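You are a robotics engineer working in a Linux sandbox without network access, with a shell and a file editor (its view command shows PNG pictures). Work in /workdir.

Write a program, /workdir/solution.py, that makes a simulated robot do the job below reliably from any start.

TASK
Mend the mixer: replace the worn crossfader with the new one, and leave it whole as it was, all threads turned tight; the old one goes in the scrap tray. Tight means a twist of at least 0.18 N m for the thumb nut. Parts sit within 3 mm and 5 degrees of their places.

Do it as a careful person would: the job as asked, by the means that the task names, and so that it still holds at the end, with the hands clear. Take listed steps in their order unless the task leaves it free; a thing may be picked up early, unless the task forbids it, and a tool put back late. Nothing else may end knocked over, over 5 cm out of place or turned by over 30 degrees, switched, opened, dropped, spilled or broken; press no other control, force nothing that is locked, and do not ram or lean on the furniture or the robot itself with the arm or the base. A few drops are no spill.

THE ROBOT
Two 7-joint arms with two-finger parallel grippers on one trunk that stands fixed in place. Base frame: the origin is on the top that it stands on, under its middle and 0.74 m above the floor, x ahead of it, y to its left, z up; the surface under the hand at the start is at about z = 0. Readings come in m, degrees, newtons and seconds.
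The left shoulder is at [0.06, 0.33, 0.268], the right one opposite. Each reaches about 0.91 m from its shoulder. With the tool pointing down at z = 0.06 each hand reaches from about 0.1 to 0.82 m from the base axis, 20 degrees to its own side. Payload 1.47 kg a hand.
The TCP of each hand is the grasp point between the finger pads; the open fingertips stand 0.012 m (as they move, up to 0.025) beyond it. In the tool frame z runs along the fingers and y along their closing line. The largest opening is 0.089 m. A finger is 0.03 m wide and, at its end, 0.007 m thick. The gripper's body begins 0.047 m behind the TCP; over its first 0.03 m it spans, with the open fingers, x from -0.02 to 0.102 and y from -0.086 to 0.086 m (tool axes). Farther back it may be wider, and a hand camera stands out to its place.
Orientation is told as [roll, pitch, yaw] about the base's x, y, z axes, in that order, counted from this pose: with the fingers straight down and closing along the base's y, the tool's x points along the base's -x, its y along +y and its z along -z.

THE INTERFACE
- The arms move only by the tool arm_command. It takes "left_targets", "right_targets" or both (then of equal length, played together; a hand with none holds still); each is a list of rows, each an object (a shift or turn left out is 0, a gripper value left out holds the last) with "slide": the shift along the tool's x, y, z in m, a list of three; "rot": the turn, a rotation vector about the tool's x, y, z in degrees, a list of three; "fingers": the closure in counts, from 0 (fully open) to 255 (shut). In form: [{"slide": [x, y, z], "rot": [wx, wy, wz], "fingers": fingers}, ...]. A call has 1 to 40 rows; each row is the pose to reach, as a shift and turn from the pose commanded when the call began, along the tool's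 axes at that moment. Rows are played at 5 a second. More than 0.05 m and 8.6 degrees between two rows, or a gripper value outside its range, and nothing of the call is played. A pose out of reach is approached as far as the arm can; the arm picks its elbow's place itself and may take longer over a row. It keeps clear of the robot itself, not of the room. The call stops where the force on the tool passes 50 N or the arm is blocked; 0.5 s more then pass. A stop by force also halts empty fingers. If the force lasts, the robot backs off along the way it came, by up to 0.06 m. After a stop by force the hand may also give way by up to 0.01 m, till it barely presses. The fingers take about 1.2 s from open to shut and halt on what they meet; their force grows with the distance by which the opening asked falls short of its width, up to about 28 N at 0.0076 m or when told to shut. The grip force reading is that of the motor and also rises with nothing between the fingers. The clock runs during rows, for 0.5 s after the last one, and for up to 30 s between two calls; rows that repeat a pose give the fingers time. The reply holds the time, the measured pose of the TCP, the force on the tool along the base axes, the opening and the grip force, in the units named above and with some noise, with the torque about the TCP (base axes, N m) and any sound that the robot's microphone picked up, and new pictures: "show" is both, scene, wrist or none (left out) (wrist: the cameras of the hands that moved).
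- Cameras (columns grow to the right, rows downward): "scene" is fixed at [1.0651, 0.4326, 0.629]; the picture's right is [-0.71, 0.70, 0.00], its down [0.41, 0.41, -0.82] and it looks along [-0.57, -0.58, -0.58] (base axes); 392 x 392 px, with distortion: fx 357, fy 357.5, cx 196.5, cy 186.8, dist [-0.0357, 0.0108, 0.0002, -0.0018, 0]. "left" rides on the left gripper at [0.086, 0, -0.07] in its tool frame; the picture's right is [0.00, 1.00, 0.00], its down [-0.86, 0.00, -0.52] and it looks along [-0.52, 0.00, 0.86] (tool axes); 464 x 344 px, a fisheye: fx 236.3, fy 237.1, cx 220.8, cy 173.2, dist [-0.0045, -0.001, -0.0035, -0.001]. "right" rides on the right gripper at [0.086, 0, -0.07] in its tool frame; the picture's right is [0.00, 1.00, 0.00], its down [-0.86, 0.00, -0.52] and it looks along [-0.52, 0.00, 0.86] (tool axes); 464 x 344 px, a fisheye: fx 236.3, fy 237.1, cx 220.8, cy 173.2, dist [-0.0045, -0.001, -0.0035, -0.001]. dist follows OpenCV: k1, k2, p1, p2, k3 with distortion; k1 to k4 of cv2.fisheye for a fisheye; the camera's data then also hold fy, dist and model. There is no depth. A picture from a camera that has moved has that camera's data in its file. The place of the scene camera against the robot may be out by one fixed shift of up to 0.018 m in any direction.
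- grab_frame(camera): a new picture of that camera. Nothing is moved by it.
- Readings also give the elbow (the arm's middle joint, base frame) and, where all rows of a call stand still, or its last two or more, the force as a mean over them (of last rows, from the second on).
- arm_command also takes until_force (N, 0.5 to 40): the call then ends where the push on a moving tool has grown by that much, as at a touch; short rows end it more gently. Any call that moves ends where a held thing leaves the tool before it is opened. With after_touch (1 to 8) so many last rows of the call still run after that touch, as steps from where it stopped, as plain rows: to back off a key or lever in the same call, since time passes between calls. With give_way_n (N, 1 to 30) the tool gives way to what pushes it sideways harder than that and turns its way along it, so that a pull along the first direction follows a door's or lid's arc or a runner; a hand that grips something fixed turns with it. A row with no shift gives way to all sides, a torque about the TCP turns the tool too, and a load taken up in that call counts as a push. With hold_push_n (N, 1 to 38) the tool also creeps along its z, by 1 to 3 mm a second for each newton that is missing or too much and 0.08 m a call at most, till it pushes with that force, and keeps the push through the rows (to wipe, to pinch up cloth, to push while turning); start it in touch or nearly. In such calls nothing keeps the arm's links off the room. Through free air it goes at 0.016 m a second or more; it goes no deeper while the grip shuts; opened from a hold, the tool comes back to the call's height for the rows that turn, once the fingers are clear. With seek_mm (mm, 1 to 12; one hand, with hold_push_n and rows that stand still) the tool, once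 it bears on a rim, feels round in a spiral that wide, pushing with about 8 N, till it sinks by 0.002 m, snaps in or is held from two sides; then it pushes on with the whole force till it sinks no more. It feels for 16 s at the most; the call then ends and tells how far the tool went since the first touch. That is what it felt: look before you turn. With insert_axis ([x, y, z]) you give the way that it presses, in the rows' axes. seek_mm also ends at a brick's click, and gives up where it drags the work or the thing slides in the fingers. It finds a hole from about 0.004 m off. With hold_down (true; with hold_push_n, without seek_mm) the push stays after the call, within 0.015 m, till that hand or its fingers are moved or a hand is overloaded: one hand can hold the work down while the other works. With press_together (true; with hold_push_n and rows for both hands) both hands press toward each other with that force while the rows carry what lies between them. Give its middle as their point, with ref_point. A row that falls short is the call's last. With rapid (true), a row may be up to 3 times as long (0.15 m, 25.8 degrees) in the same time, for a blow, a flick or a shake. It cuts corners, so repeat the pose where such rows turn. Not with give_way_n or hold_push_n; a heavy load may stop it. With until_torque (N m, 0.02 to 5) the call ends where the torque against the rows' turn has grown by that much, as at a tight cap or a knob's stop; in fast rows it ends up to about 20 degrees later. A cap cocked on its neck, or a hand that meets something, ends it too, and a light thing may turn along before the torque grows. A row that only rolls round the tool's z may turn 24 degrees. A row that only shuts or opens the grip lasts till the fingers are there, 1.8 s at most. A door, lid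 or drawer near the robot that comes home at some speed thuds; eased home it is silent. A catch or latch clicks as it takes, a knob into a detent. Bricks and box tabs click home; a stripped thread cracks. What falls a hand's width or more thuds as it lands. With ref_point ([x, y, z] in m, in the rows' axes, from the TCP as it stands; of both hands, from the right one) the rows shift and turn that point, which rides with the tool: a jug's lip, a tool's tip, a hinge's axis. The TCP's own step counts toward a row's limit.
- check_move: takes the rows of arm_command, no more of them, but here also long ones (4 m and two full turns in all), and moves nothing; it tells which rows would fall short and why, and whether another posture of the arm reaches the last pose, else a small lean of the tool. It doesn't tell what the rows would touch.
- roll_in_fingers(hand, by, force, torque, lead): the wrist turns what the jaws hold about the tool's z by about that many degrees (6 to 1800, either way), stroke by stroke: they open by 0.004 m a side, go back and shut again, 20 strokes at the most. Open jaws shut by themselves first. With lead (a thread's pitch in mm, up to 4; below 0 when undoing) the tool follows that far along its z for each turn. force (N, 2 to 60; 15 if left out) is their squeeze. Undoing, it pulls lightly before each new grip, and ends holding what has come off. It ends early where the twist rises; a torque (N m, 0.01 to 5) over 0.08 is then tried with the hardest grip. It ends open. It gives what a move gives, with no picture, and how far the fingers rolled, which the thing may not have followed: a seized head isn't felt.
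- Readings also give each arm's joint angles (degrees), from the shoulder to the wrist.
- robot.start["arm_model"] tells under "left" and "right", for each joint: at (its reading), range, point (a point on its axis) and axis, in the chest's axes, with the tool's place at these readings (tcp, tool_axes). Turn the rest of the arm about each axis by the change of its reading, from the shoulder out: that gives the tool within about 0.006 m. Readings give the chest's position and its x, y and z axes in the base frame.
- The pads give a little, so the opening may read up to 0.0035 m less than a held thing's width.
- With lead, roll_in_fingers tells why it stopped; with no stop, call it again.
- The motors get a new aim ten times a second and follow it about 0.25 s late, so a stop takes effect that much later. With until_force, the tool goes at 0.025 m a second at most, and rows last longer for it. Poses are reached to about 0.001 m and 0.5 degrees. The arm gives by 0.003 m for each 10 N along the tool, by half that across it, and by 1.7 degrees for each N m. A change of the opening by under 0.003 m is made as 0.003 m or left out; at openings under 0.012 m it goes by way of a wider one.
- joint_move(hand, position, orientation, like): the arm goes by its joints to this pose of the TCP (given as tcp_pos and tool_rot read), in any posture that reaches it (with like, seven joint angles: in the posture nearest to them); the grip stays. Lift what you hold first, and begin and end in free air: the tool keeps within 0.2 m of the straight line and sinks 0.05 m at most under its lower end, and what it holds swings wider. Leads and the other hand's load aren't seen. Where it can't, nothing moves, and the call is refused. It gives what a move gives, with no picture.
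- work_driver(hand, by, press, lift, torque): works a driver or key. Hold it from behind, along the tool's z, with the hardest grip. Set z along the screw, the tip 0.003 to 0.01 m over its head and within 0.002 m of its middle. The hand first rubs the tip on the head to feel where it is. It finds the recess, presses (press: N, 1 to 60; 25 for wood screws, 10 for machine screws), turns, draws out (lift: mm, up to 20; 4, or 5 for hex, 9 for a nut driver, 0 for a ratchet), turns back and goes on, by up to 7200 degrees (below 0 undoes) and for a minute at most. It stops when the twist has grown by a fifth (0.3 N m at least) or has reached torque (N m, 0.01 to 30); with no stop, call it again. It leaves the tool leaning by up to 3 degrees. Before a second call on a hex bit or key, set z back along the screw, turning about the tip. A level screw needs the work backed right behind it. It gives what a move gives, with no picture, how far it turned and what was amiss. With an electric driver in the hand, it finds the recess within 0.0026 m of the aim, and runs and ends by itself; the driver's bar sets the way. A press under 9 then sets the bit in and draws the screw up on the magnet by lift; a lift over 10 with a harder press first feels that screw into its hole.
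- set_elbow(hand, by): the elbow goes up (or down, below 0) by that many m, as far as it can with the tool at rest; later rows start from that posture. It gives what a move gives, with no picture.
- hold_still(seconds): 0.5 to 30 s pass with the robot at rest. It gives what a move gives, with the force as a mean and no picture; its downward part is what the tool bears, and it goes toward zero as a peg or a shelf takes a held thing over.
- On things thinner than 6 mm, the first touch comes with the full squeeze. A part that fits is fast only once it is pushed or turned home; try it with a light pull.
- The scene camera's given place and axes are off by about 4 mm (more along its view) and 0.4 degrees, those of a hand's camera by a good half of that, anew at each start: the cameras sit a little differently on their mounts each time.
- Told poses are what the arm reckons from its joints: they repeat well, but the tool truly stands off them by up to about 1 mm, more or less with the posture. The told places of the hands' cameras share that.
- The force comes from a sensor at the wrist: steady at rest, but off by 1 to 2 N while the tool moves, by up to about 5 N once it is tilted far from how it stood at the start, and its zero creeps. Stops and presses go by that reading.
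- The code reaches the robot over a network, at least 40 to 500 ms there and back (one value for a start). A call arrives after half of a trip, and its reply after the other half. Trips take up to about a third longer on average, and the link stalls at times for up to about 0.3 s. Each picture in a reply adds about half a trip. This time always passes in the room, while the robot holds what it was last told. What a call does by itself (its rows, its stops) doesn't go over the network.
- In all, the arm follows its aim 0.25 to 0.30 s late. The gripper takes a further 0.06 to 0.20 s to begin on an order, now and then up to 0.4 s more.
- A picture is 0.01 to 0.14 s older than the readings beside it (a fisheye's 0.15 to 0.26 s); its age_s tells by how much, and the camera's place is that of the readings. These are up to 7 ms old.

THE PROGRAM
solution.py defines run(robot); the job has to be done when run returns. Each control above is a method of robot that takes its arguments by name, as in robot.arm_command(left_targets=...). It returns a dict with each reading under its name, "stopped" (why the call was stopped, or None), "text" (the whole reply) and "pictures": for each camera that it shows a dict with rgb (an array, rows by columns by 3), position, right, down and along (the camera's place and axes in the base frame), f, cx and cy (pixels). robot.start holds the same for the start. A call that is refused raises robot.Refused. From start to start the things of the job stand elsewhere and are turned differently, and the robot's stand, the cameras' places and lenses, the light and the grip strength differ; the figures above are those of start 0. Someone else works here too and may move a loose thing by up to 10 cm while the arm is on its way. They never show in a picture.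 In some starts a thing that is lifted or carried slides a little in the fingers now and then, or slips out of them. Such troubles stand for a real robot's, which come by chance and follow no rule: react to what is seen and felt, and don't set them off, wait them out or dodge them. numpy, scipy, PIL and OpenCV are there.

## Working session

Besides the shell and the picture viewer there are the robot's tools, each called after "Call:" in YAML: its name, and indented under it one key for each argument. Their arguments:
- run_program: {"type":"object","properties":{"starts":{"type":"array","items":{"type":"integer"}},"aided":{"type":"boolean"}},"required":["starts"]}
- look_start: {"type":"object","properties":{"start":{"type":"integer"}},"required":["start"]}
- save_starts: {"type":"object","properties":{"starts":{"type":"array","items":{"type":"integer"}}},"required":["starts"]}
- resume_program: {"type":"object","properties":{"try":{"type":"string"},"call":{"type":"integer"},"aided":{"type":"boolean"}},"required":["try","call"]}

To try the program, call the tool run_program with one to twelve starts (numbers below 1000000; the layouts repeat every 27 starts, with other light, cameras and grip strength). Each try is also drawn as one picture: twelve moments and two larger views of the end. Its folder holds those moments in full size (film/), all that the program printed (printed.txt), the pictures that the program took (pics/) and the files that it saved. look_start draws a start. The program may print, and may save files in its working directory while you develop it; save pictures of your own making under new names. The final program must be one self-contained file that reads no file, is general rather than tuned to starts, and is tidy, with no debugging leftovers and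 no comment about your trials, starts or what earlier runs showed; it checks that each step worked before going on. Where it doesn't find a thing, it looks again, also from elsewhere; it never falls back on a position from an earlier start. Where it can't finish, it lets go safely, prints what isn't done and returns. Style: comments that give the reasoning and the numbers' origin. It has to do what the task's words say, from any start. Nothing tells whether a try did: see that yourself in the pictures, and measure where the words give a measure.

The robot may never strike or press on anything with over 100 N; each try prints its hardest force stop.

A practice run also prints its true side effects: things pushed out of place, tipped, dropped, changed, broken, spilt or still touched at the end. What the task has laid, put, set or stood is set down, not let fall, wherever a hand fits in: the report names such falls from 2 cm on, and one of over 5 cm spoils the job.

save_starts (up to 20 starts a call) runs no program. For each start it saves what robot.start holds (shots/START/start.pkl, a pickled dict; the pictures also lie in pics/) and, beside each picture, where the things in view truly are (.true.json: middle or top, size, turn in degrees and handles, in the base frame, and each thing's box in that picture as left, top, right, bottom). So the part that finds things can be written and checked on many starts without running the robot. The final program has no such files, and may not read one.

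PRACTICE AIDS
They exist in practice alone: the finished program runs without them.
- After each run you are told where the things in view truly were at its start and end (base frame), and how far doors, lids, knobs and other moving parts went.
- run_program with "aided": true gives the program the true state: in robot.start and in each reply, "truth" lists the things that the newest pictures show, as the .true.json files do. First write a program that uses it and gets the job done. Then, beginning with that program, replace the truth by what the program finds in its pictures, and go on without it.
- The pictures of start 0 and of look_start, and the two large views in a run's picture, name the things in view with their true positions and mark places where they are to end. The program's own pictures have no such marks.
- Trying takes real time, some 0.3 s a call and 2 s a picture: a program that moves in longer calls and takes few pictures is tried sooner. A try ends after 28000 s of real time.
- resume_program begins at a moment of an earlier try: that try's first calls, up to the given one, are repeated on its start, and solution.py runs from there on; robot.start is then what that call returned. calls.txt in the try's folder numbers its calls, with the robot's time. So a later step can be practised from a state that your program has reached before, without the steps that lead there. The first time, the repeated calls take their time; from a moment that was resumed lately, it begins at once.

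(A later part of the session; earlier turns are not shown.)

```bash
cd /workdir; wc -l dev/src/*.py; cat dev/src/a_geometry.py dev/src/b_robot_model.py
```

```text
  166 dev/src/a_geometry.py
   89 dev/src/b_robot_model.py
  264 dev/src/c_vision.py
  272 dev/src/d_things.py
  194 dev/src/e_arm.py
  419 dev/src/f_scene.py
  599 dev/src/g_job.py
 2003 total
"""Replace the worn crossfader of the scratch mixer.

The order is the leaflet's: caps, thumb nuts and plate come off, the worn fader goes
into the scrap tray, the new one goes in, then plate, nuts and caps go back on.

Every thing is looked at just before it is handled, and every grasp and path is checked
against a model of the scene made of boxes. Fits are found by touch. A step that goes
wrong raises Trouble and is begun again from what the cameras then show.

Lengths are mm, angles degrees, forces N, torques N m. A pose is a 4 x 4 matrix.
"""
from contextlib import suppress
from functools import cached_property, lru_cache
from itertools import chain, islice, product

import cv2
import numpy as np
from scipy.spatial import KDTree
from scipy.spatial.transform import Rotation


class Trouble(Exception):
    """A step did not go as meant; it may be tried again."""


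class GiveUp(Exception):
    """The job cannot be finished."""


# ------------------------------------------------------------------------ geometry

X, Y, Z = np.eye(3)
norm = np.linalg.norm


def unit(v):
    return v / np.maximum(norm(v, axis=-1, keepdims=True), 1e-9)


def pose(place=(0, 0, 0), axes=np.eye(3)):
    T = np.eye(4)
    T[:3, :3], T[:3, 3] = axes, place
    return T


def turn(axis, degrees=1.0):
    return pose(axes=cv2.Rodrigues(np.radians(degrees * np.asarray(axis, float)))[0])


def at(x, y, z=0, yaw=0):
    return pose((x, y, z)) @ turn(Z, yaw)


def inv(T):
    return pose(-T[:3, :3].T @ T[:3, 3], T[:3, :3].T)


def apply(T, points):
    return np.asarray(points) @ T[:3, :3].T + T[:3, 3]


def rotvec(T):
    return Rotation.from_matrix(T[:3, :3]).as_rotvec(degrees=True)


def yaw_of(T):
    return np.degrees(np.arctan2(T[1, 0], T[0, 0]))


def angle(u, v):
    return np.degrees(np.arccos(np.clip(unit(u) @ unit(v), -1, 1)))


def apart(A, B):
    return norm(A[:3, 3] - B[:3, 3])


def raised(T, by):
    return pose(Z * by) @ T


def backed(T, by):
    """A tool pose drawn back along its fingers."""
    return T @ pose(Z * -by)


def ramp(values, zero, one):
    return np.clip((values - zero) / (one - zero), 0, 1)


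class Shape:
    """Boxes, each wrapped in a pad, and balls that cover their surfaces."""

    def __init__(self, frames=(), halves=(), pads=(), balls=()):
        self.frames = np.reshape(frames, (-1, 4, 4))  # these map the world into each box
        self.halves = np.reshape(halves, (-1, 3))
        self.pads = np.asarray(pads, float)
        self.balls = np.reshape(balls, (-1, 4))  # x, y, z, radius

    def __add__(self, other):
        return Shape(*(np.concatenate([getattr(self, name), getattr(other, name)])
                       for name in ('frames', 'halves', 'pads', 'balls')))

    def moved(self, T):
        balls = self.balls.copy()
        balls[:, :3] = apply(T, balls[:, :3])
        return Shape(self.frames @ inv(T), self.halves, self.pads, balls)

    def local(self, points):
        return self.frames[:, :3, :3] @ points.T + self.frames[:, :3, 3:]

    def depth(self, points):
        """Each point's distance from the shape, below 0 inside it."""
        q = np.abs(self.local(points)) - self.halves[..., None]
        d = np.sqrt((np.maximum(q, 0) ** 2).sum(1)) + np.minimum(q.max(1), 0)
        return (d - self.pads[:, None]).min(0, initial=1e3)

    def gap(self, other):
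        return (other.depth(self.balls[:, :3]) - self.balls[:, 3]).min(initial=1e3)

    def bottom(self):
        return (self.balls[:, 2] - self.balls[:, 3]).min()

    def top(self):
        return (self.balls[:, 2] + self.balls[:, 3]).max()

    def hides(self, eye, points, grow=0):
        """Which points lie behind the shape as seen from the eye (a point on it does not)."""
        hidden = np.zeros(len(points), bool)
        end = 1 - 2 / norm(points - eye, axis=1)
        for frame, half in zip(self.frames, self.halves + self.pads[:, None] + grow):
            start = apply(frame, eye)
            if np.any(np.abs(start) > half):
                way = apply(frame, points) - start + 1e-9
                a, b = (-half - start) / way, (half - start) / way
                hidden |= (np.maximum(np.minimum(a, b).max(1), 0)
                           < np.minimum(np.maximum(a, b).min(1), end))
        return hidden


def box(xs, ys, zs, pad=0, spacing=16):
    low, high = np.sort([xs, ys, zs], axis=1).T
    ticks = [np.linspace(a, b, int(np.ceil((b - a) / spacing)) + 1) for a, b in zip(low, high)]
    points = np.array(list(product(*ticks)))
    points = points[((points == low) | (points == high)).any(1)]
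    return Shape(pose(-(low + high) / 2), (high - low) / 2, [pad],
                 np.c_[points, np.full(len(points), pad)])


def block(centre, size, **options):
    return box(*[(c - s / 2, c + s / 2) for c, s in zip(centre, size)], **options)


def rod(a, b, radius):
    a, b = np.asarray(a, float), np.asarray(b, float)
    z = unit(b - a)
    x = np.eye(3)[np.argmin(np.abs(z))]
    x = unit(x - z * (x @ z))
    y = z[[1, 2, 0]] * x[[2, 0, 1]] - z[[2, 0, 1]] * x[[1, 2, 0]]
    points = np.linspace(a, b, int(2 * norm(b - a) / radius) + 2)
    return Shape(inv(pose((a + b) / 2, np.c_[x, y, z])), (0, 0, norm(b - a) / 2), [radius],
                 np.c_[points, np.full(len(points), radius)])


def union(shapes):
    return sum(shapes, Shape())


# ------------------------------------------------------------------ the robot's body

SHOULDER = {'left': np.array([60, 330, 268.0]), 'right': np.array([60, -330, 268.0])}
DOWN = np.diag([-1.0, 1, -1, 1])  # the tool's axes at roll, pitch, yaw = 0
CAMERA = np.array([86, 0, -70.0])  # the hand camera in the tool frame
OPEN = 88.7
# Link lengths, from robot.start["arm_model"].
UPPER_ARM, FOREARM, WRIST_OFFSET, WRIST_TO_TCP = 297.7, 351.2, 76, 247
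FOLDED, REACH = 138, 632  # shoulder to wrist; near its ends, 125 and 649, the arm follows poorly
SPIN = 140  # the last joint turns further, but then the arm swings its elbow out


def tip_length(opening):
    """How far the fingertips stand beyond the TCP: they swing forward as they close."""
    return np.interp(opening, [0, 12, 23, 33, 47, 68, OPEN],
                     [24.8, 25.6, 25.8, 25.2, 23.8, 19.9, 12.8])


@lru_cache(None)
def gripper_shape(opening):
    """The hand in its tool frame. All but the fingers' ends carry a pad for safety."""
    tip, y = tip_length(opening), opening / 2
    knuckle = max(58, y + 38)
    parts = [box((-20, 20), (-knuckle, knuckle), (-50, -85), pad=4, spacing=22),
             box((-12, 12), (-22, 22), (-80, -140), pad=30, spacing=30),
             box((70, 102), (-17, 17), (-52, -88), pad=5, spacing=20),
             box((30, 80), (-12, 12), (-85, -125), pad=8, spacing=25),
             rod(Z * -150, Z * -WRIST_TO_TCP, 50)]
    for side in (-1, 1):
        parts += [box((-15, 15), (side * y, side * (y + 7)), (tip, tip - 20), spacing=7.5),
                  box((-15, 15), (side * y, side * (y + 14)), (tip - 20, tip - 40), spacing=10),
                  box((-15, 15), (side * (y + 4), side * (y + 28)), (tip - 42, -50), pad=3)]
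    return union(parts)


class Posture:
    """The elbow-up posture that the arm takes for a tool pose."""

    def __init__(self, side, T):
        self.T, self.shoulder, z = T, SHOULDER[side], T[:3, 2]
        self.flange = T[:3, 3] - WRIST_TO_TCP * z
        back = self.shoulder - self.flange
        for _ in range(4):  # the wrist's offset points back along the forearm
            offset = unit(back - z * (back @ z))
            self.wrist = self.flange + WRIST_OFFSET * offset
            self.stretch = norm(self.wrist - self.shoulder)
            line = (self.wrist - self.shoulder) / self.stretch
            up = unit(Z - line * line[2])
            along = (UPPER_ARM ** 2 + self.stretch ** 2 - FOREARM ** 2) / (2 * self.stretch)
            self.elbow = (self.shoulder + along * line
                          + np.sqrt(max(UPPER_ARM ** 2 - along ** 2, 0)) * up)
            forearm = unit(self.elbow - self.wrist)
            # The forearm's axis passes the elbow 77.5 mm to the outside.
            back = 0.975 * forearm + 0.221 * unit(up - forearm * (up @ forearm))
        self.spin = np.degrees(np.arctan2(-back @ T[:3, 1], -back @ T[:3, 0]))
        self.bend = angle(-back, z)  # near 0 the wrist is singular
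        # By check_move, the robot keeps these parts of a hand this far from the other shoulder.
        keep = (self.flange, 200), (apply(T, CAMERA), 180), (T[:3, 3], 215)
        self.room = min(np.hypot(x - self.shoulder[0], y + self.shoulder[1]) - far for (x, y, _), far in keep)

    def possible(self, slack=0):
        return (FOLDED - slack < self.stretch < REACH + slack and abs(self.spin) < SPIN + 2 * slack
                and 22 - slack < self.bend < 150 and self.room > -slack)

    def effort(self):
        """A cost that favours an upright tool, a bent arm and a centred last joint."""
        return (angle(self.T[:3, 2], -Z) + max(self.stretch - 600, 260 - self.stretch, 0) / 5
                + (self.spin / 50) ** 2)

    def shape(self, opening, elbow=None):
        """The elbow is 245 mm broad. It drifts sideways by 30 mm, and by as much again as it leans back."""
        elbow = self.elbow if elbow is None else elbow
        ahead = unit((self.wrist - self.shoulder) * (1, 1, 0))
        across = (100 + max((self.shoulder - elbow) @ ahead, 0)) * ahead[[1, 0, 2]] * (1, -1, 0)
        return union([gripper_shape(round(opening)).moved(self.T), rod(self.flange, self.wrist, 50),
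                      rod(self.wrist, elbow, 52), rod(elbow - across, elbow + across, 52),
                      rod(elbow, (elbow + self.shoulder) / 2, 56)])


def tool_axes(yaw, tilt=0):
    """Fingers down, then tilted about their closing line; a tilt above 0 lifts the camera."""
    return turn(Z, yaw) @ turn(Y, tilt) @ DOWN


# The arms' columns, and the pole with its clamp that stands between them.
STAND = union([rod(s * (1, 1, 0), s, 65) for s in SHOULDER.values()]
              + [rod((0, 0, 0), (-130, 0, 700), 30), box((-90, 60), (-35, 35), (0, 70), pad=5)])
```

```bash
cd /workdir; cat dev/src/e_arm.py
```

```text
# -------------------------------------------------------------------------- one arm

SHUT = 0
ROW_TURN, ROW_ROLL = 8.3, 23.5  # just under what one row may turn, and roll about the fingers


class Slipped(Trouble):
    """What the hand held is gone."""


def line(A, B, step, twist=None):
    """Poses from A (left out) to B, a row apart. twist picks the way round the tool's z."""
    axis = np.cross(A[:3, 2], B[:3, 2])
    swing = unit(axis) * angle(A[:3, 2], B[:3, 2])
    roll = yaw_of(inv(turn(swing) @ A) @ B)
    if twist is not None:
        roll += 360 * round((twist - roll) / 360)
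    n = int(max(apart(A, B) / step, np.hypot(roll, norm(swing)) / ROW_TURN)) + 1
    return [pose(A[:3, 3] + (B[:3, 3] - A[:3, 3]) * f, (turn(swing, f) @ A @ turn(Z, roll * f))[:3, :3])
            for f in np.arange(1, n + 1) / n]


class Arm:
    """An arm's last readings, the pose it was last told, and what it holds."""

    def __init__(self, robot, side):
        self.robot, self.side, self.sign = robot, side, 1 if side == 'left' else -1
        self.heard = ''
        self.read(robot.start)
        self.tare()
        self.aim = self.T
        self.unreachable = []
        self.held = self.grip = None
        self.mount, self.calibrated, self.pressing = np.eye(4), False, False

    def read(self, reply):
        def reading(name):
            return np.array(reply[f'{self.side}_{name}'], float)

        axes = Rotation.from_euler('xyz', reading('tool_rot'), degrees=True).as_matrix()
        self.T = pose(1000 * reading('tcp_pos'), axes) @ DOWN
        self.force, self.torque = reading('wrist_force'), reading('ft_torque')
        self.width, self.elbow = 1000 * float(reading('gripper_width')), 1000 * reading('elbow')
        self.joints = reading('joint angles')
        self.heard += str(reply.get('heard') or '')

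    def tare(self):
        """To be called in free air: the sensor's zero creeps, and changes with the tool's tilt."""
        self.zero_force, self.zero_torque, self.heard = self.force, self.torque, ''

    @property
    def load(self):
        return self.force - self.zero_force

    def twist(self, point):
        """The torque about the upright through a point, which a tilted tool's TCP lies beside."""
        return (self.torque - self.zero_torque + np.cross(self.T[:3, 3] - point, self.load) / 1000)[2]

    def posture(self, T):
        return Posture(self.side, T)

    def reaches(self, T, slack=0):
        return self.posture(T).possible(slack) and not any(
            apart(T, U) < 70 and norm(rotvec(inv(T) @ U)) < 40 for U in self.unreachable)

    def rows(self, steps):
        """Rows for tool poses; a number among them asks for that opening of the fingers."""
        rows, shift, spin = [], np.zeros(3), np.zeros(3)
        for step in steps:
            row = {}
            if np.ndim(step):
                step = inv(self.aim) @ step
                shift, before, spin = step[:3, 3], spin, rotvec(step)
                if norm(spin - before) > 180:  # carry on past half a turn
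                    spin = spin - 360 * unit(spin)
            else:
                row['fingers'] = round(255 * (1 - step / OPEN))
            rows.append({'slide': (shift / 1000).tolist(), 'rot': spin.tolist(), **row})
        return rows

    def play(self, steps, **options):
        """Runs the steps and tells whether they were stopped or fell far short."""
        for first in range(0, len(steps), 40):
            part = steps[first:first + 40]
            reply = self.robot.arm_command(**{f'{self.side}_targets': self.rows(part)}, **options)
            self.read(reply)
            self.aim = ([self.aim] + [step for step in part if np.ndim(step)])[-1]
            # Rows count from the pose last told, which the robot changes when it stops or
            # yields. Where nothing bends the arm, that pose is the one it stands at.
            short = apart(self.aim, self.T) * (norm(self.force) < 4)
            if reply['stopped'] or short > 3:
                self.aim = self.T
            if self.held:
                self.held.T = self.T @ inv(self.grip.tool)
                if self.width < self.grip.width - 5:
                    raise Slipped(f'the {self.held.name} slipped from the fingers')
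            if reply['stopped'] or short > 15:
                return True
        return False

    def move(self, T, step=20, **options):
        return self.play(line(self.aim, T, step), **options)

    def settle(self, T):
        """Moves to T and takes up what the joints' play leaves over."""
        self.move(T)
        if apart(self.T, T) > 0.7:
            self.aim = self.T
            self.move(T)

    def lower(self, T, beyond, force):
        """Feels down to T and a little beyond; gives the touch's height above T, or None."""
        self.tare()
        near = raised(T, min(4, self.aim[2, 3] - T[2, 3]))
        path = line(self.aim, near, 5) + line(near, raised(T, -beyond), 2)
        return self.T[2, 3] - T[2, 3] if self.play(path, until_force=force) else None

    def bear(self, force):
        """Pushes straight down with that force (pulls, below 0), or until something gives.

        The arm bends like a spring of 1.2 to 3.3 N a millimetre, and in doing so also pushes
        sideways, which would cock a part in its seat. Both are corrected step by step.
        """
        start = self.T
        for _ in range(14):
            excess = self.load - force * Z
            if norm(excess) < 2.5 or apart(self.T, start) > 8:
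                return
            self.move(pose(np.clip(excess * (0.2, 0.2, 0.4), -5, 5)) @ self.aim, 3)

    def seek(self, force):
        """Feels round for the hole and presses straight down, however the tool is tilted."""
        self.play([self.aim] * 5, hold_push_n=force, seek_mm=4, insert_axis=(-self.aim[2, :3]).tolist())
        self.bear(0)
        self.aim = self.T

    def tug(self):
        """Pulls lightly and tells whether the held part stays: 4 mm of give are 4 to 6 N."""
        before = self.force[2]
        for _ in range(2):
            self.play([raised(self.aim, 4)] * 2)
            if not 1.5 < before - self.force[2] < 4.5:  # else it is in doubt, and pulls further
                break
        return before - self.force[2] >= 4.5

    def let_go(self, back=30):
        opening = self.grip.opening if self.grip else min(self.width + 14, OPEN)
        self.held = self.grip = None
        self.play([opening])
        clear = backed(self.T, back)
        for _ in range(3):
            if apart(self.T, clear) > 4:
                self.move(clear, 12)

    def lift_elbow(self):
        """The elbow drifts outward as the hand moves; the planning takes it to be up."""
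        by = self.posture(self.T).elbow[2] - self.elbow[2]
        if by > 6:
            self.read(self.robot.set_elbow(hand=self.side, by=by / 1000))

    def unwind(self, beyond):
        """Sets the shoulder straight, if its first joint is that far off. For free air only.

        While the upper arm stands upright, the first and third joints turn against each
        other; once one of them is near its stop, the arm has lost some of its reach.
        """
        x, y, _ = self.posture(self.T).wrist - SHOULDER[self.side]
        facing = -self.sign * np.degrees(np.arctan2(y, x))
        if abs(self.joints[0] - facing) > beyond:
            angles = Rotation.from_matrix((self.aim @ DOWN)[:3, :3]).as_euler('xyz', degrees=True)
            with suppress(self.robot.Refused):
                self.read(self.robot.joint_move(hand=self.side, position=(self.aim[:3, 3] / 1000).tolist(),
                                                orientation=angles.tolist(),
                                                like=[float(facing), 0, 0, *self.joints[3:].tolist()]))

    def follow(self, path, wall):
        """Plays a long way in pieces and tells whether it was stopped.

        The elbow drifts by up to 25 mm a row, so the nearer the wall, the shorter the pieces.
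        """
        while path:
            self.lift_elbow()
            count = int(np.clip((wall - abs(self.elbow[1]) - 125) / 25, 2, 10))
            if self.play(path[:count]):
                return True
            path = path[count:]
        self.lift_elbow()
        return False

    def shape(self):
        body = Posture(self.side, self.T).shape(self.width, self.elbow)
        return body + self.held.shape.moved(self.held.T) if self.held else body
```

```bash
cd /workdir; cat dev/src/f_scene.py
```

```text
# ------------------------------------------------------- knowing the scene, moving in it

HIGH = 380  # a hand at this height passes over the leaflet, the tallest thing on the table


class Scene:
    """Where everything is, how to look at it, and how to get a hand there."""

    def __init__(self, robot):
        self.robot = robot
        self.arms = {side: Arm(robot, side) for side in SHOULDER}
        self.tints = {name: table_tint(p['rgb']) for name, p in robot.start['pictures'].items()}
        self.caps = [Cap('crossfader cap', 'red', at(*SOCKET, 86.5, 90))]
        self.caps += [Cap('channel fader cap', 'black', at(x, y, 86.5)) for x, y in CHANNELS]
        self.nuts = [Nut('thumb nut', 'brass', at(x, y, DECK + 7.5)) for x, y in STUDS]
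        self.plate = Plate('fader plate', 'shade', PLATE_SEAT)
        self.worn = Fader('worn crossfader', 'brown', at(*SOCKET, BOARD + 11))
        self.new = Fader('new crossfader', 'blue', self.worn.seat)
        self.new.fitted = False
        self.parts = [*self.caps, *self.nuts, self.plate, self.worn, self.new]
        self.mixer = self.tray = self.block = self.leaflet = None
        self.overviews = [self.view(name, picture) for name, picture in robot.start['pictures'].items()]
        self.walls, self.room = {}, STAND + TABLE
        self.failures = 0  # of the step in hand
        self.find_walls(self.overviews)

    def other(self, arm):
        return self.arms['right' if arm.side == 'left' else 'left']

    def set_mixer(self, T):
        self.mixer = T
        for part in self.parts:
            if part.fitted:
                part.T = T @ part.seat

    def things(self, *without):
        """What stands about, less the given parts and those in a hand."""
        without += tuple(arm.held for arm in self.arms.values())
        fixed = ((MIXER, self.mixer), (TRAY, self.tray), (BLOCK, self.block), (LEAFLET, self.leaflet))
        loose = [(part.shape, part.T) for part in self.parts if part not in without]
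        return union(shape.moved(T) for shape, T in (*fixed, *loose) if T is not None)

    def obstacles(self, *without):
        return self.things(*without) + self.room

    # ---- moving

    def workable(self, arm, grip, T, obstacles, lift=30):
        """Can the hand come along its fingers to a part at T, close on it, and lift it?"""
        T = T @ grip.tool
        return (arm.reaches(T) and all(arm.reaches(U, slack=7) for U in (raised(T, lift), backed(T, 34)))
                and all(arm.posture(backed(T, back)).shape(width).gap(obstacles) > 0.5
                        for back, width in ((0, grip.opening), (0, grip.width), (34, grip.opening))))

    def route(self, arm, goal):
        """Rows that take a hand to the goal and keep clear of everything, or None."""
        obstacles, start = self.obstacles() + self.other(arm).shape(), arm.aim
        load = arm.held.shape.moved(inv(arm.grip.tool)) if arm.held else Shape()

        def room(T):
            posture = Posture(arm.side, T)
            if not FOLDED - 10 < posture.stretch < REACH + 10 or posture.room < -15:
                return -99
            return (posture.shape(arm.width) + load.moved(T)).gap(obstacles)

        def spin(T):
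            told = Posture(arm.side, T).spin
            return told + 360 * round((arm.sign * arm.joints[6] - told) / 360) if T is start else told

        def leg(A, B, step):
            return line(A, B, step, spin(A) - spin(B)) if np.abs(A - B).max() > 0.01 else []

        def way(stops):  # the arm lags, so each corner is held for a row
            legs = [leg(A, B, 28 if arm.held else 42) for A, B in zip(stops, stops[1:])]
            return [T for poses in legs for T in poses + poses[-1:]][:-1]

        def clear(*stops):
            poses = [T for A, B in zip(stops, stops[1:]) for T in leg(A, B, 7)]
            while poses:
                gap = room(poses[-1])  # near its ends a way cannot have more room than they have
                if gap < min([12] + [there - 3 for end, there in ends if apart(poses[-1], end) < 45]):
                    return False
                del poses[-int(np.clip(gap / 7, 1, 5)):]
            return True

        def over(T, level):  # drawn in towards the shoulder where it would be out of reach
            T = raised(T, level - T[2, 3])
            inward = unit((SHOULDER[arm.side] - T[:3, 3]) * (1, 1, 0))
            return pose(inward * 1.3 * max(Posture(arm.side, T).stretch - REACH - 5, 0)) @ T

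        ends = [(T, room(T)) for T in (start, goal)]
        if ends[1][1] < 0:
            return None
        for extra in (0, 20, 45, 80, 130, 190, 260):  # best is up, across and down
            level = max(start[2, 3], goal[2, 3]) + extra
            stops = start, over(start, level), over(goal, level), goal
            if clear(*stops):
                return way(stops)
        # Else branches grow from both ends, backwards and upwards, until two can be joined.
        chance, trees = np.random.default_rng(0), ([[start]], [[goal]])
        for k in range(400):
            tree = trees[k % 2]
            branch = tree[int(len(tree) * chance.random() ** 2)]
            T = (pose(chance.normal((0, 0, 30), 50)) @ backed(branch[-1], chance.uniform(0, 120))
                 @ turn(chance.normal(0, 8, 3)))
            if Posture(arm.side, T).possible(slack=7) and clear(branch[-1], T):
                tree.append(branch + [T])
                for other in trees[1 - k % 2][:1] + trees[1 - k % 2][-4:]:
                    head, tail = (other, tree[-1]) if k % 2 else (tree[-1], other)
                    if clear(head[-1], tail[-1]):
                        return way(head + tail[::-1])
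        return None

    def travel(self, arm, goal, opening=None):
        """Takes a hand to a pose, with the fingers at the narrower of their two openings."""
        if opening is not None and opening < arm.width - 3:
            arm.play([opening])
        path = self.route(arm, goal)
        if path is None and not self.other(arm).held and self.retire(self.other(arm)):
            path = self.route(arm, goal)
        if path is None:
            if not (self.other(arm).held or arm.held):
                arm.unreachable.append(goal)
            raise Trouble(f'no free way for the {arm.side} hand')
        stopped = arm.follow(path, self.walls[arm.side])
        if stopped or norm(rotvec(inv(goal) @ arm.T)) > 6:
            if norm(arm.force) < 4:  # it keeps clear of the robot's own body by rules of its own
                arm.unreachable.append(goal)
            raise Trouble(f'the {arm.side} hand did not get where it was sent')
        if apart(arm.T, goal) > 3:
            arm.move(goal)
        if opening is not None and opening > arm.width + 3:
            arm.play([opening])

    def retire(self, arm, first=True):
        """Takes a hand high up to its own side; tells whether it had to move."""
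        y = min(self.walls[arm.side] - 150, 500) * arm.sign
        rest = pose((480, y, HIGH)) @ tool_axes(180)
        if arm.pressing:
            arm.pressing = False
            arm.move(raised(arm.T, 25), 8)
        if apart(arm.T, rest) < 10:
            return False
        path = self.route(arm, rest)
        if path is None and first and self.retire(self.other(arm), False):
            path = self.route(arm, rest)
        if path is None or arm.follow(path, self.walls[arm.side]):
            raise Trouble(f'the {arm.side} hand cannot draw back')
        arm.unwind(70)
        return True

    def use(self, arm):
        """Gives one hand the table to itself."""
        if not (self.other(arm).pressing or self.other(arm).held):
            self.retire(self.other(arm))
        if arm.pressing:
            self.retire(arm)
        return arm

    # ---- looking

    def view(self, camera, picture=None):
        picture = picture or self.robot.grab_frame(camera=camera)['pictures'][camera]
        mount = self.arms[camera].mount if camera in self.arms else np.eye(4)
        return View(picture, mount, self.tints[camera], union(a.shape() for a in self.arms.values()))

    def look(self, arm, point, distance, like=None, slant=0):
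        """Takes a picture of a point, the tool turned as much like `like` as it can.

        Shiny faces glare when seen from straight above; slant keeps the camera off that line.
        """
        like = arm.aim if like is None else like
        width = arm.width if arm.held or arm.width > 30 else 36  # shut fingers hide the middle
        obstacles, options = self.obstacles(), []
        for axes in [pose(axes=like[:3, :3])] + [
                tool_axes(yaw, tilt) for yaw in range(0, 360, 15) for tilt in (0, 15, 30, 45)]:
            sights = [(abs(down - 24) + abs(side) / 2, turn((side, -down, 0))[:3, 2])
                      for down in (8, 16, 24, 32) for side in (0, 22, -22)]
            sights = sorted((sight for sight in sights if slant <= angle(apply(axes, sight[1]), -Z) < 40),
                            key=lambda sight: sight[0])
            for (cost, sight), more in product(sights[:3], (0, 40, 90)):
                T = pose(point - apply(axes, CAMERA + (distance + more) * sight)) @ axes
                options.append((cost + norm(rotvec(inv(like) @ T)) + more, T))
        options = [(cost + arm.posture(T).effort() / 3, T) for cost, T in options if arm.reaches(T)]
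        for _, T in sorted(options, key=lambda option: option[0]):
            if arm.posture(T).shape(width).gap(obstacles) > 20:
                self.travel(arm, T, None if arm.held else width)
                return self.view(arm.side)
        raise Trouble(f'the {arm.side} hand cannot get a view')

    def nearest(self, point):
        return min(self.arms.values(), key=lambda arm: norm(point[:2] - SHOULDER[arm.side][:2]))

    def overview(self, y=360):
        """Pictures of the whole table: from each hand, high over its side, and the fixed camera."""
        views = []
        for arm in self.arms.values():
            if not arm.held:
                self.travel(arm, pose((570, arm.sign * y, HIGH)) @ tool_axes(180 - arm.sign * 10, 22), OPEN)
                views.append(self.view(arm.side))
        return views + [self.view('scene')]

    def survey(self):
        """Finds all that stands on the table, to a centimetre or so."""
        for arm in self.arms.values():
            x, y, z = arm.aim[:3, 3]
            arm.move(pose((np.clip(480 - x, 0, 60), 0, max(HIGH - z, 0))) @ arm.aim, 40)
            arm.move(pose((max(x, 480), np.clip(y, -420, 420), max(z, HIGH)), arm.aim[:3, :3]), 40)
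            arm.unwind(15)
        for y in (360, 160, 260):
            self.overviews += self.overview(y)
            if self.find_things(self.overviews):
                first = self.nearest(apply(self.mixer, (*SOCKET, 0)))
                self.calibrate(first)
                return self.calibrate(self.other(first))
        raise GiveUp('the mixer, the tray and the new crossfader were not all to be seen')

    def find_walls(self, views):
        """70 mm beyond each end of the table is a wall, evenly shaded, or another table."""
        for side, arm in self.arms.items():
            ys = np.arange(460, 1000, 10)
            votes = plan_view(views, ['table'], np.arange(150, 650, 20), arm.sign * ys, 0, Shape())
            end = ys[np.cumsum(votes['table'].sum(0)).argmax()]
            beyond = np.array(list(product(range(0, 900, 30), [arm.sign * (end + 70)], range(0, 300, 20))))
            shades = np.concatenate([view.read('shade', beyond)[view.sees(beyond)] for view in views])
            varied = len(shades) > 20 and np.ptp(np.percentile(shades, (10, 90))) > 0.6
            self.walls[side] = end + (300 if varied else 50)
            self.room += box((-1000, 2000), arm.sign * np.array([end + 50, 2000]),
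                             (0, 250 if varied else 2000), spacing=3000)

    def find_things(self, views):
        def best(pattern, step, yaws, least):
            score, T = sweep(views, pattern, (450, 0), 600, step, yaws, things=known, count=1)[0]
            return T if score > least else None

        known = Shape()
        self.leaflet = best(LEAFLET_PATTERN, 10, np.arange(0, 360, 4), 0)
        mixer = best(CLOSED_PATTERN, 8, np.arange(0, 360, 5), 0.7)
        if mixer is None:
            return False
        self.set_mixer(mixer)
        known = MIXER.moved(mixer) + LEAFLET.moved(self.leaflet)
        self.tray = best(TRAY_PATTERN, 6, np.arange(0, 180, 6), 0.8)
        self.block = best(BLOCK_PATTERN, 6, np.arange(0, 180, 10), 0.8)
        new = best(self.new.pattern, 6, np.arange(0, 180, 15), 0.5)
        if new is not None:
            self.new.T = self.new.lying(*new[:3, 3], yaw_of(new), self.new.rests[0])
        return self.tray is not None and new is not None

    def fit_mixer(self, views, T, **options):
        outline = (lambda view, T: CLOSED_EDGES) if self.plate.fitted else open_edges
        on_it = MIXER + union(part.shape.moved(part.seat) for part in self.parts if part.fitted)
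        return fit(views, outline, T, things=on_it.moved, **options)

    def find_mixer(self, views, radius, **options):
        """Searches about the mixer's last place; gives its pose and the camera's correction."""
        pattern = CLOSED_PATTERN if self.plate.fitted else OPEN_PATTERN
        yaws = yaw_of(self.mixer) + np.arange(-radius, radius + 1, 6) / 3
        for _, T in sweep(views, pattern, self.mixer[:3, 3], radius, 4, yaws, count=2):
            T, share, count, mount = self.fit_mixer(views, T, radii=(12, 8, 6, 4, 2.5, 2, 2), **options)
            if share > 0.5 and count > 40:
                return T, mount
        return None, None

    def calibrate(self, arm):
        """Learns how the camera sits on this hand, from the mixer seen from several sides."""
        middle = apply(self.mixer, (0, -45, DECK))
        facing = 180 + np.degrees(np.arctan2(*(middle - SHOULDER[arm.side])[1::-1]))
        views = [self.look(self.use(arm), middle, 215, tool_axes(facing + yaw))
                 for yaw in (75, 0, -75)]
        T, mount = self.find_mixer(views, 120, mount=True)
        if T is None:
            raise Trouble('the mixer is not to be made out')
        if self.other(arm).calibrated and apart(T, self.mixer) < 6:
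            # The nearer hand has had the better look; both are to agree on the mixer's place.
            T, _, _, mount = self.fit_mixer(views, self.mixer, mount=True, spread=(0.1, 0.1, 0, 0, 0, 0.1))
        arm.mount, arm.calibrated = arm.mount @ mount, True
        self.set_mixer(T)
        self.overviews += views

    def mixer_in_sight(self, arm):
        """Fits the mixer to what the hand sees from where it is; tells whether that worked."""
        T, share, count, _ = self.fit_mixer([self.view(arm.side)], self.mixer,
                                            spread=(2, 2, 0, 0, 0, 0.7), radii=(6, 4, 2.5, 2))
        if (share > 0.5 and count > 25) or (share > 0.35 and count > 55):  # glare hides some edges
            self.set_mixer(T)
            return True
        return False

    def locate_mixer(self, arm, like=None):
        for distance in (200, 300):
            view = self.look(self.use(arm), apply(self.mixer, (0, -55, DECK)), distance, like)
            T, share, count, _ = self.fit_mixer([view], self.mixer)
            if share < 0.5 or count < 50:
                T, _ = self.find_mixer([view], 130)
            if T is not None:
                return self.set_mixer(T)
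        raise Trouble('the mixer is not to be made out')

    def locate_tray(self, arm):
        for distance in (250, 380):
            view = self.look(arm, self.tray[:3, 3], distance)
            score, T = sweep([view], TRAY_PATTERN, self.tray[:3, 3], 140, 3, np.arange(0, 180, 4),
                             things=MIXER.moved(self.mixer), count=1)[0]
            if score > 0.3:
                self.tray = T
            if score > 0.65:
                return
        raise Trouble('the scrap tray is not to be made out')

    def floor_at(self, point):
        """The height of what a loose part would lie on there."""
        def within(T, length, width):
            return T is not None and np.all(np.abs(apply(inv(T), point)[:2]) < (length / 2, width / 2))

        if within(self.mixer, 200, 270):
            return DECK if self.plate.fitted or apply(inv(self.mixer), point)[1] > 11 else BOARD
        return TRAY_FLOOR if within(self.tray, 150, 110) else 14 if within(self.block, 100, 50) else 0

    def fallen(self, part, T):
        """Where a part would come to lie from T, if it did not bounce."""
        rest = part.rest_of(T)
        return part.lying(*T[:2, 3], self.floor_at(T[:3, 3]), yaw_of(T @ inv(rest)), rest)

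    def candidates(self, part, views, centre, radius):
        """Where the views show something like the part that is no other known thing, best first."""
        others = [p for p in self.parts if p is not part and (p.fitted or p.settled)]
        known = union([LEAFLET.moved(self.leaflet), MIXER.moved(self.mixer)] + [p.shape.moved(p.T) for p in others])
        taken = [p.T for p in others if not p.large]
        if part.colour == 'brass':  # the bare studs are brass too
            taken += [self.mixer @ nut.seat for nut in self.nuts if not self.plate.fitted]
        found = []
        for floor in {0, DECK, DECK if self.plate.fitted else BOARD}:
            for score, T in part.search(views, centre, radius, floor, known):
                level = self.floor_at(T[:3, 3])
                if abs(level - floor) < 15 and (part.large or all(norm((T - U)[:2, 3]) > 12 for U in taken)):
                    found.append((score, raised(T, level - floor)))
        return [T for _, T in sorted(found, key=lambda item: -item[0])]

    def recognise(self, part, views, starts, spread=(6, 6, 0, 0, 0, 25), radii=(9, 6, 4, 2.5, 2.5)):
        """Fits the part from each starting pose; gives the best as (score, pose)."""
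        things, results = self.things(part), [(0, None)]
        for start in starts:
            # Two views may disagree by 2 mm, which a small part's outline would not bear.
            T, share, count, _ = fit(views, part.outline, start, part.edge, spread, lambda T: things,
                                     radii, mount=len(views) > 1 and not part.large, within=1.4)
            marks = [part.marks(view, T) for view in views]
            if count > (30 if part.large else 12):  # where it was left is a little likelier
                results.append((share + max(marks, key=abs) + 0.08 * (start is part.T), T))
        return max(results, key=lambda result: result[0])

    def recognise_level(self, part, views, place):
        yaws = (0, 180) if part.large else (0, 45, 90, 135)
        results = [self.recognise(part, views, [part.T] * part.settled)]
        for k, T in enumerate(self.candidates(part, views, place, 60)[:5]):
            if k < 2 or max(score for score, _ in results) < part.sure:
                results.append(self.recognise(part, views, [part.lying(*T[:3, 3], yaw_of(T) + yaw, rest)
                                                            for rest, yaw in product(part.rests + part.leans, yaws)]))
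        return max(results, key=lambda result: result[0])

    def recognise_leaning(self, part, views, place):
        """For a part that has fallen on or against something; two views tell its height."""
        found = [sweep(views, part.pattern, place, 80, 4, np.arange(0, 180, 8), floor, count=1)[0]
                 for floor in range(0, 101, 10)]
        T = max(found, key=lambda item: item[0])[1]
        leans = np.vstack([(0, 0), circle(0, 0, 20, 4), circle(0, 0, 40, 8)])
        starts = [T @ turn((*lean, 0)) @ part.lying(0, 0, 0, yaw, rest)
                  for lean, rest, yaw in product(leans, part.rests, (0, 180))]
        score, T = self.recognise(part, views, starts, (12,) * 6, (24, 16, 12, 9, 6, 4, 2.5, 2.5))
        if T is None or (MIXER.moved(self.mixer) + TABLE).depth(T[None, :3, 3])[0] < -3:
            return 0, None
        level = self.fallen(part, T)
        return score, level if apart(T, level) < 6 and angle(T[2, :3], level[2, :3]) < 12 else T

    def find(self, part, arm, like=None):
        """Looks closely where the part was last; if it is not there, farther and farther about."""
        def search(place, slant):
            views = [self.look(self.use(arm), place, distance, like, slant)]
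            score, T = self.recognise(part, views, [part.T] * part.settled)
            if score < part.sure:
                score, T = self.recognise_level(part, views, place)
                if score < 0.4 and not part.large:
                    return False
                # One view tells neither how high it lies nor surely which way round.
                place = T[:3, 3] if score > 0.4 else place
                aside = 100 if arm.posture(arm.aim).spin > 0 else -100
                views.append(self.look(arm, place, distance, turn(Z, aside) @ arm.aim, slant))
                score, T = self.recognise_level(part, views, place)
            if score < part.sure and part.large:
                better, leaning = self.recognise_leaning(part, views, place)
                score, T = (better, leaning) if better > score + 0.15 else (score, T)
            if score > part.enough:
                part.T, part.settled = T, True
            return score > part.enough

        last, distance = part.T[:3, 3], part.distance
        if self.failures > 1:  # from another side and height, with other shadows
            like, distance = tool_axes(70 * self.failures), distance + 25 * ((self.failures - 1) % 3)
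        if search(last, 21):
            return
        for wide in (False, True):
            views = self.overview() if wide else [self.look(arm, last, 330, like, 21)]
            for T in self.candidates(part, views, (450, 0) if wide else last, 600 if wide else 200)[:3]:
                arm = self.nearest(T[:3, 3])
                if search(T[:3, 3] + 10 * Z, 21 if wide else 28):
                    return
        raise Trouble(f'the {part.name} is not to be found')

    def check_hold(self, arm):
        """Sees whether the plate has slid in the fingers: along them, across, or by turning."""
        part, view = arm.held, self.view(arm.side)
        view.T = inv(arm.T) @ view.T
        view.screen = gripper_shape(round(arm.width))
        T, share, count, _ = fit([view], part.outline, inv(arm.grip.tool), part.colour, (3, 0.5, 3, 0.3, 4, 0.5))
        if share > 0.6 and count > 20:
            arm.grip.tool = inv(T)
            part.T = arm.T @ T
```

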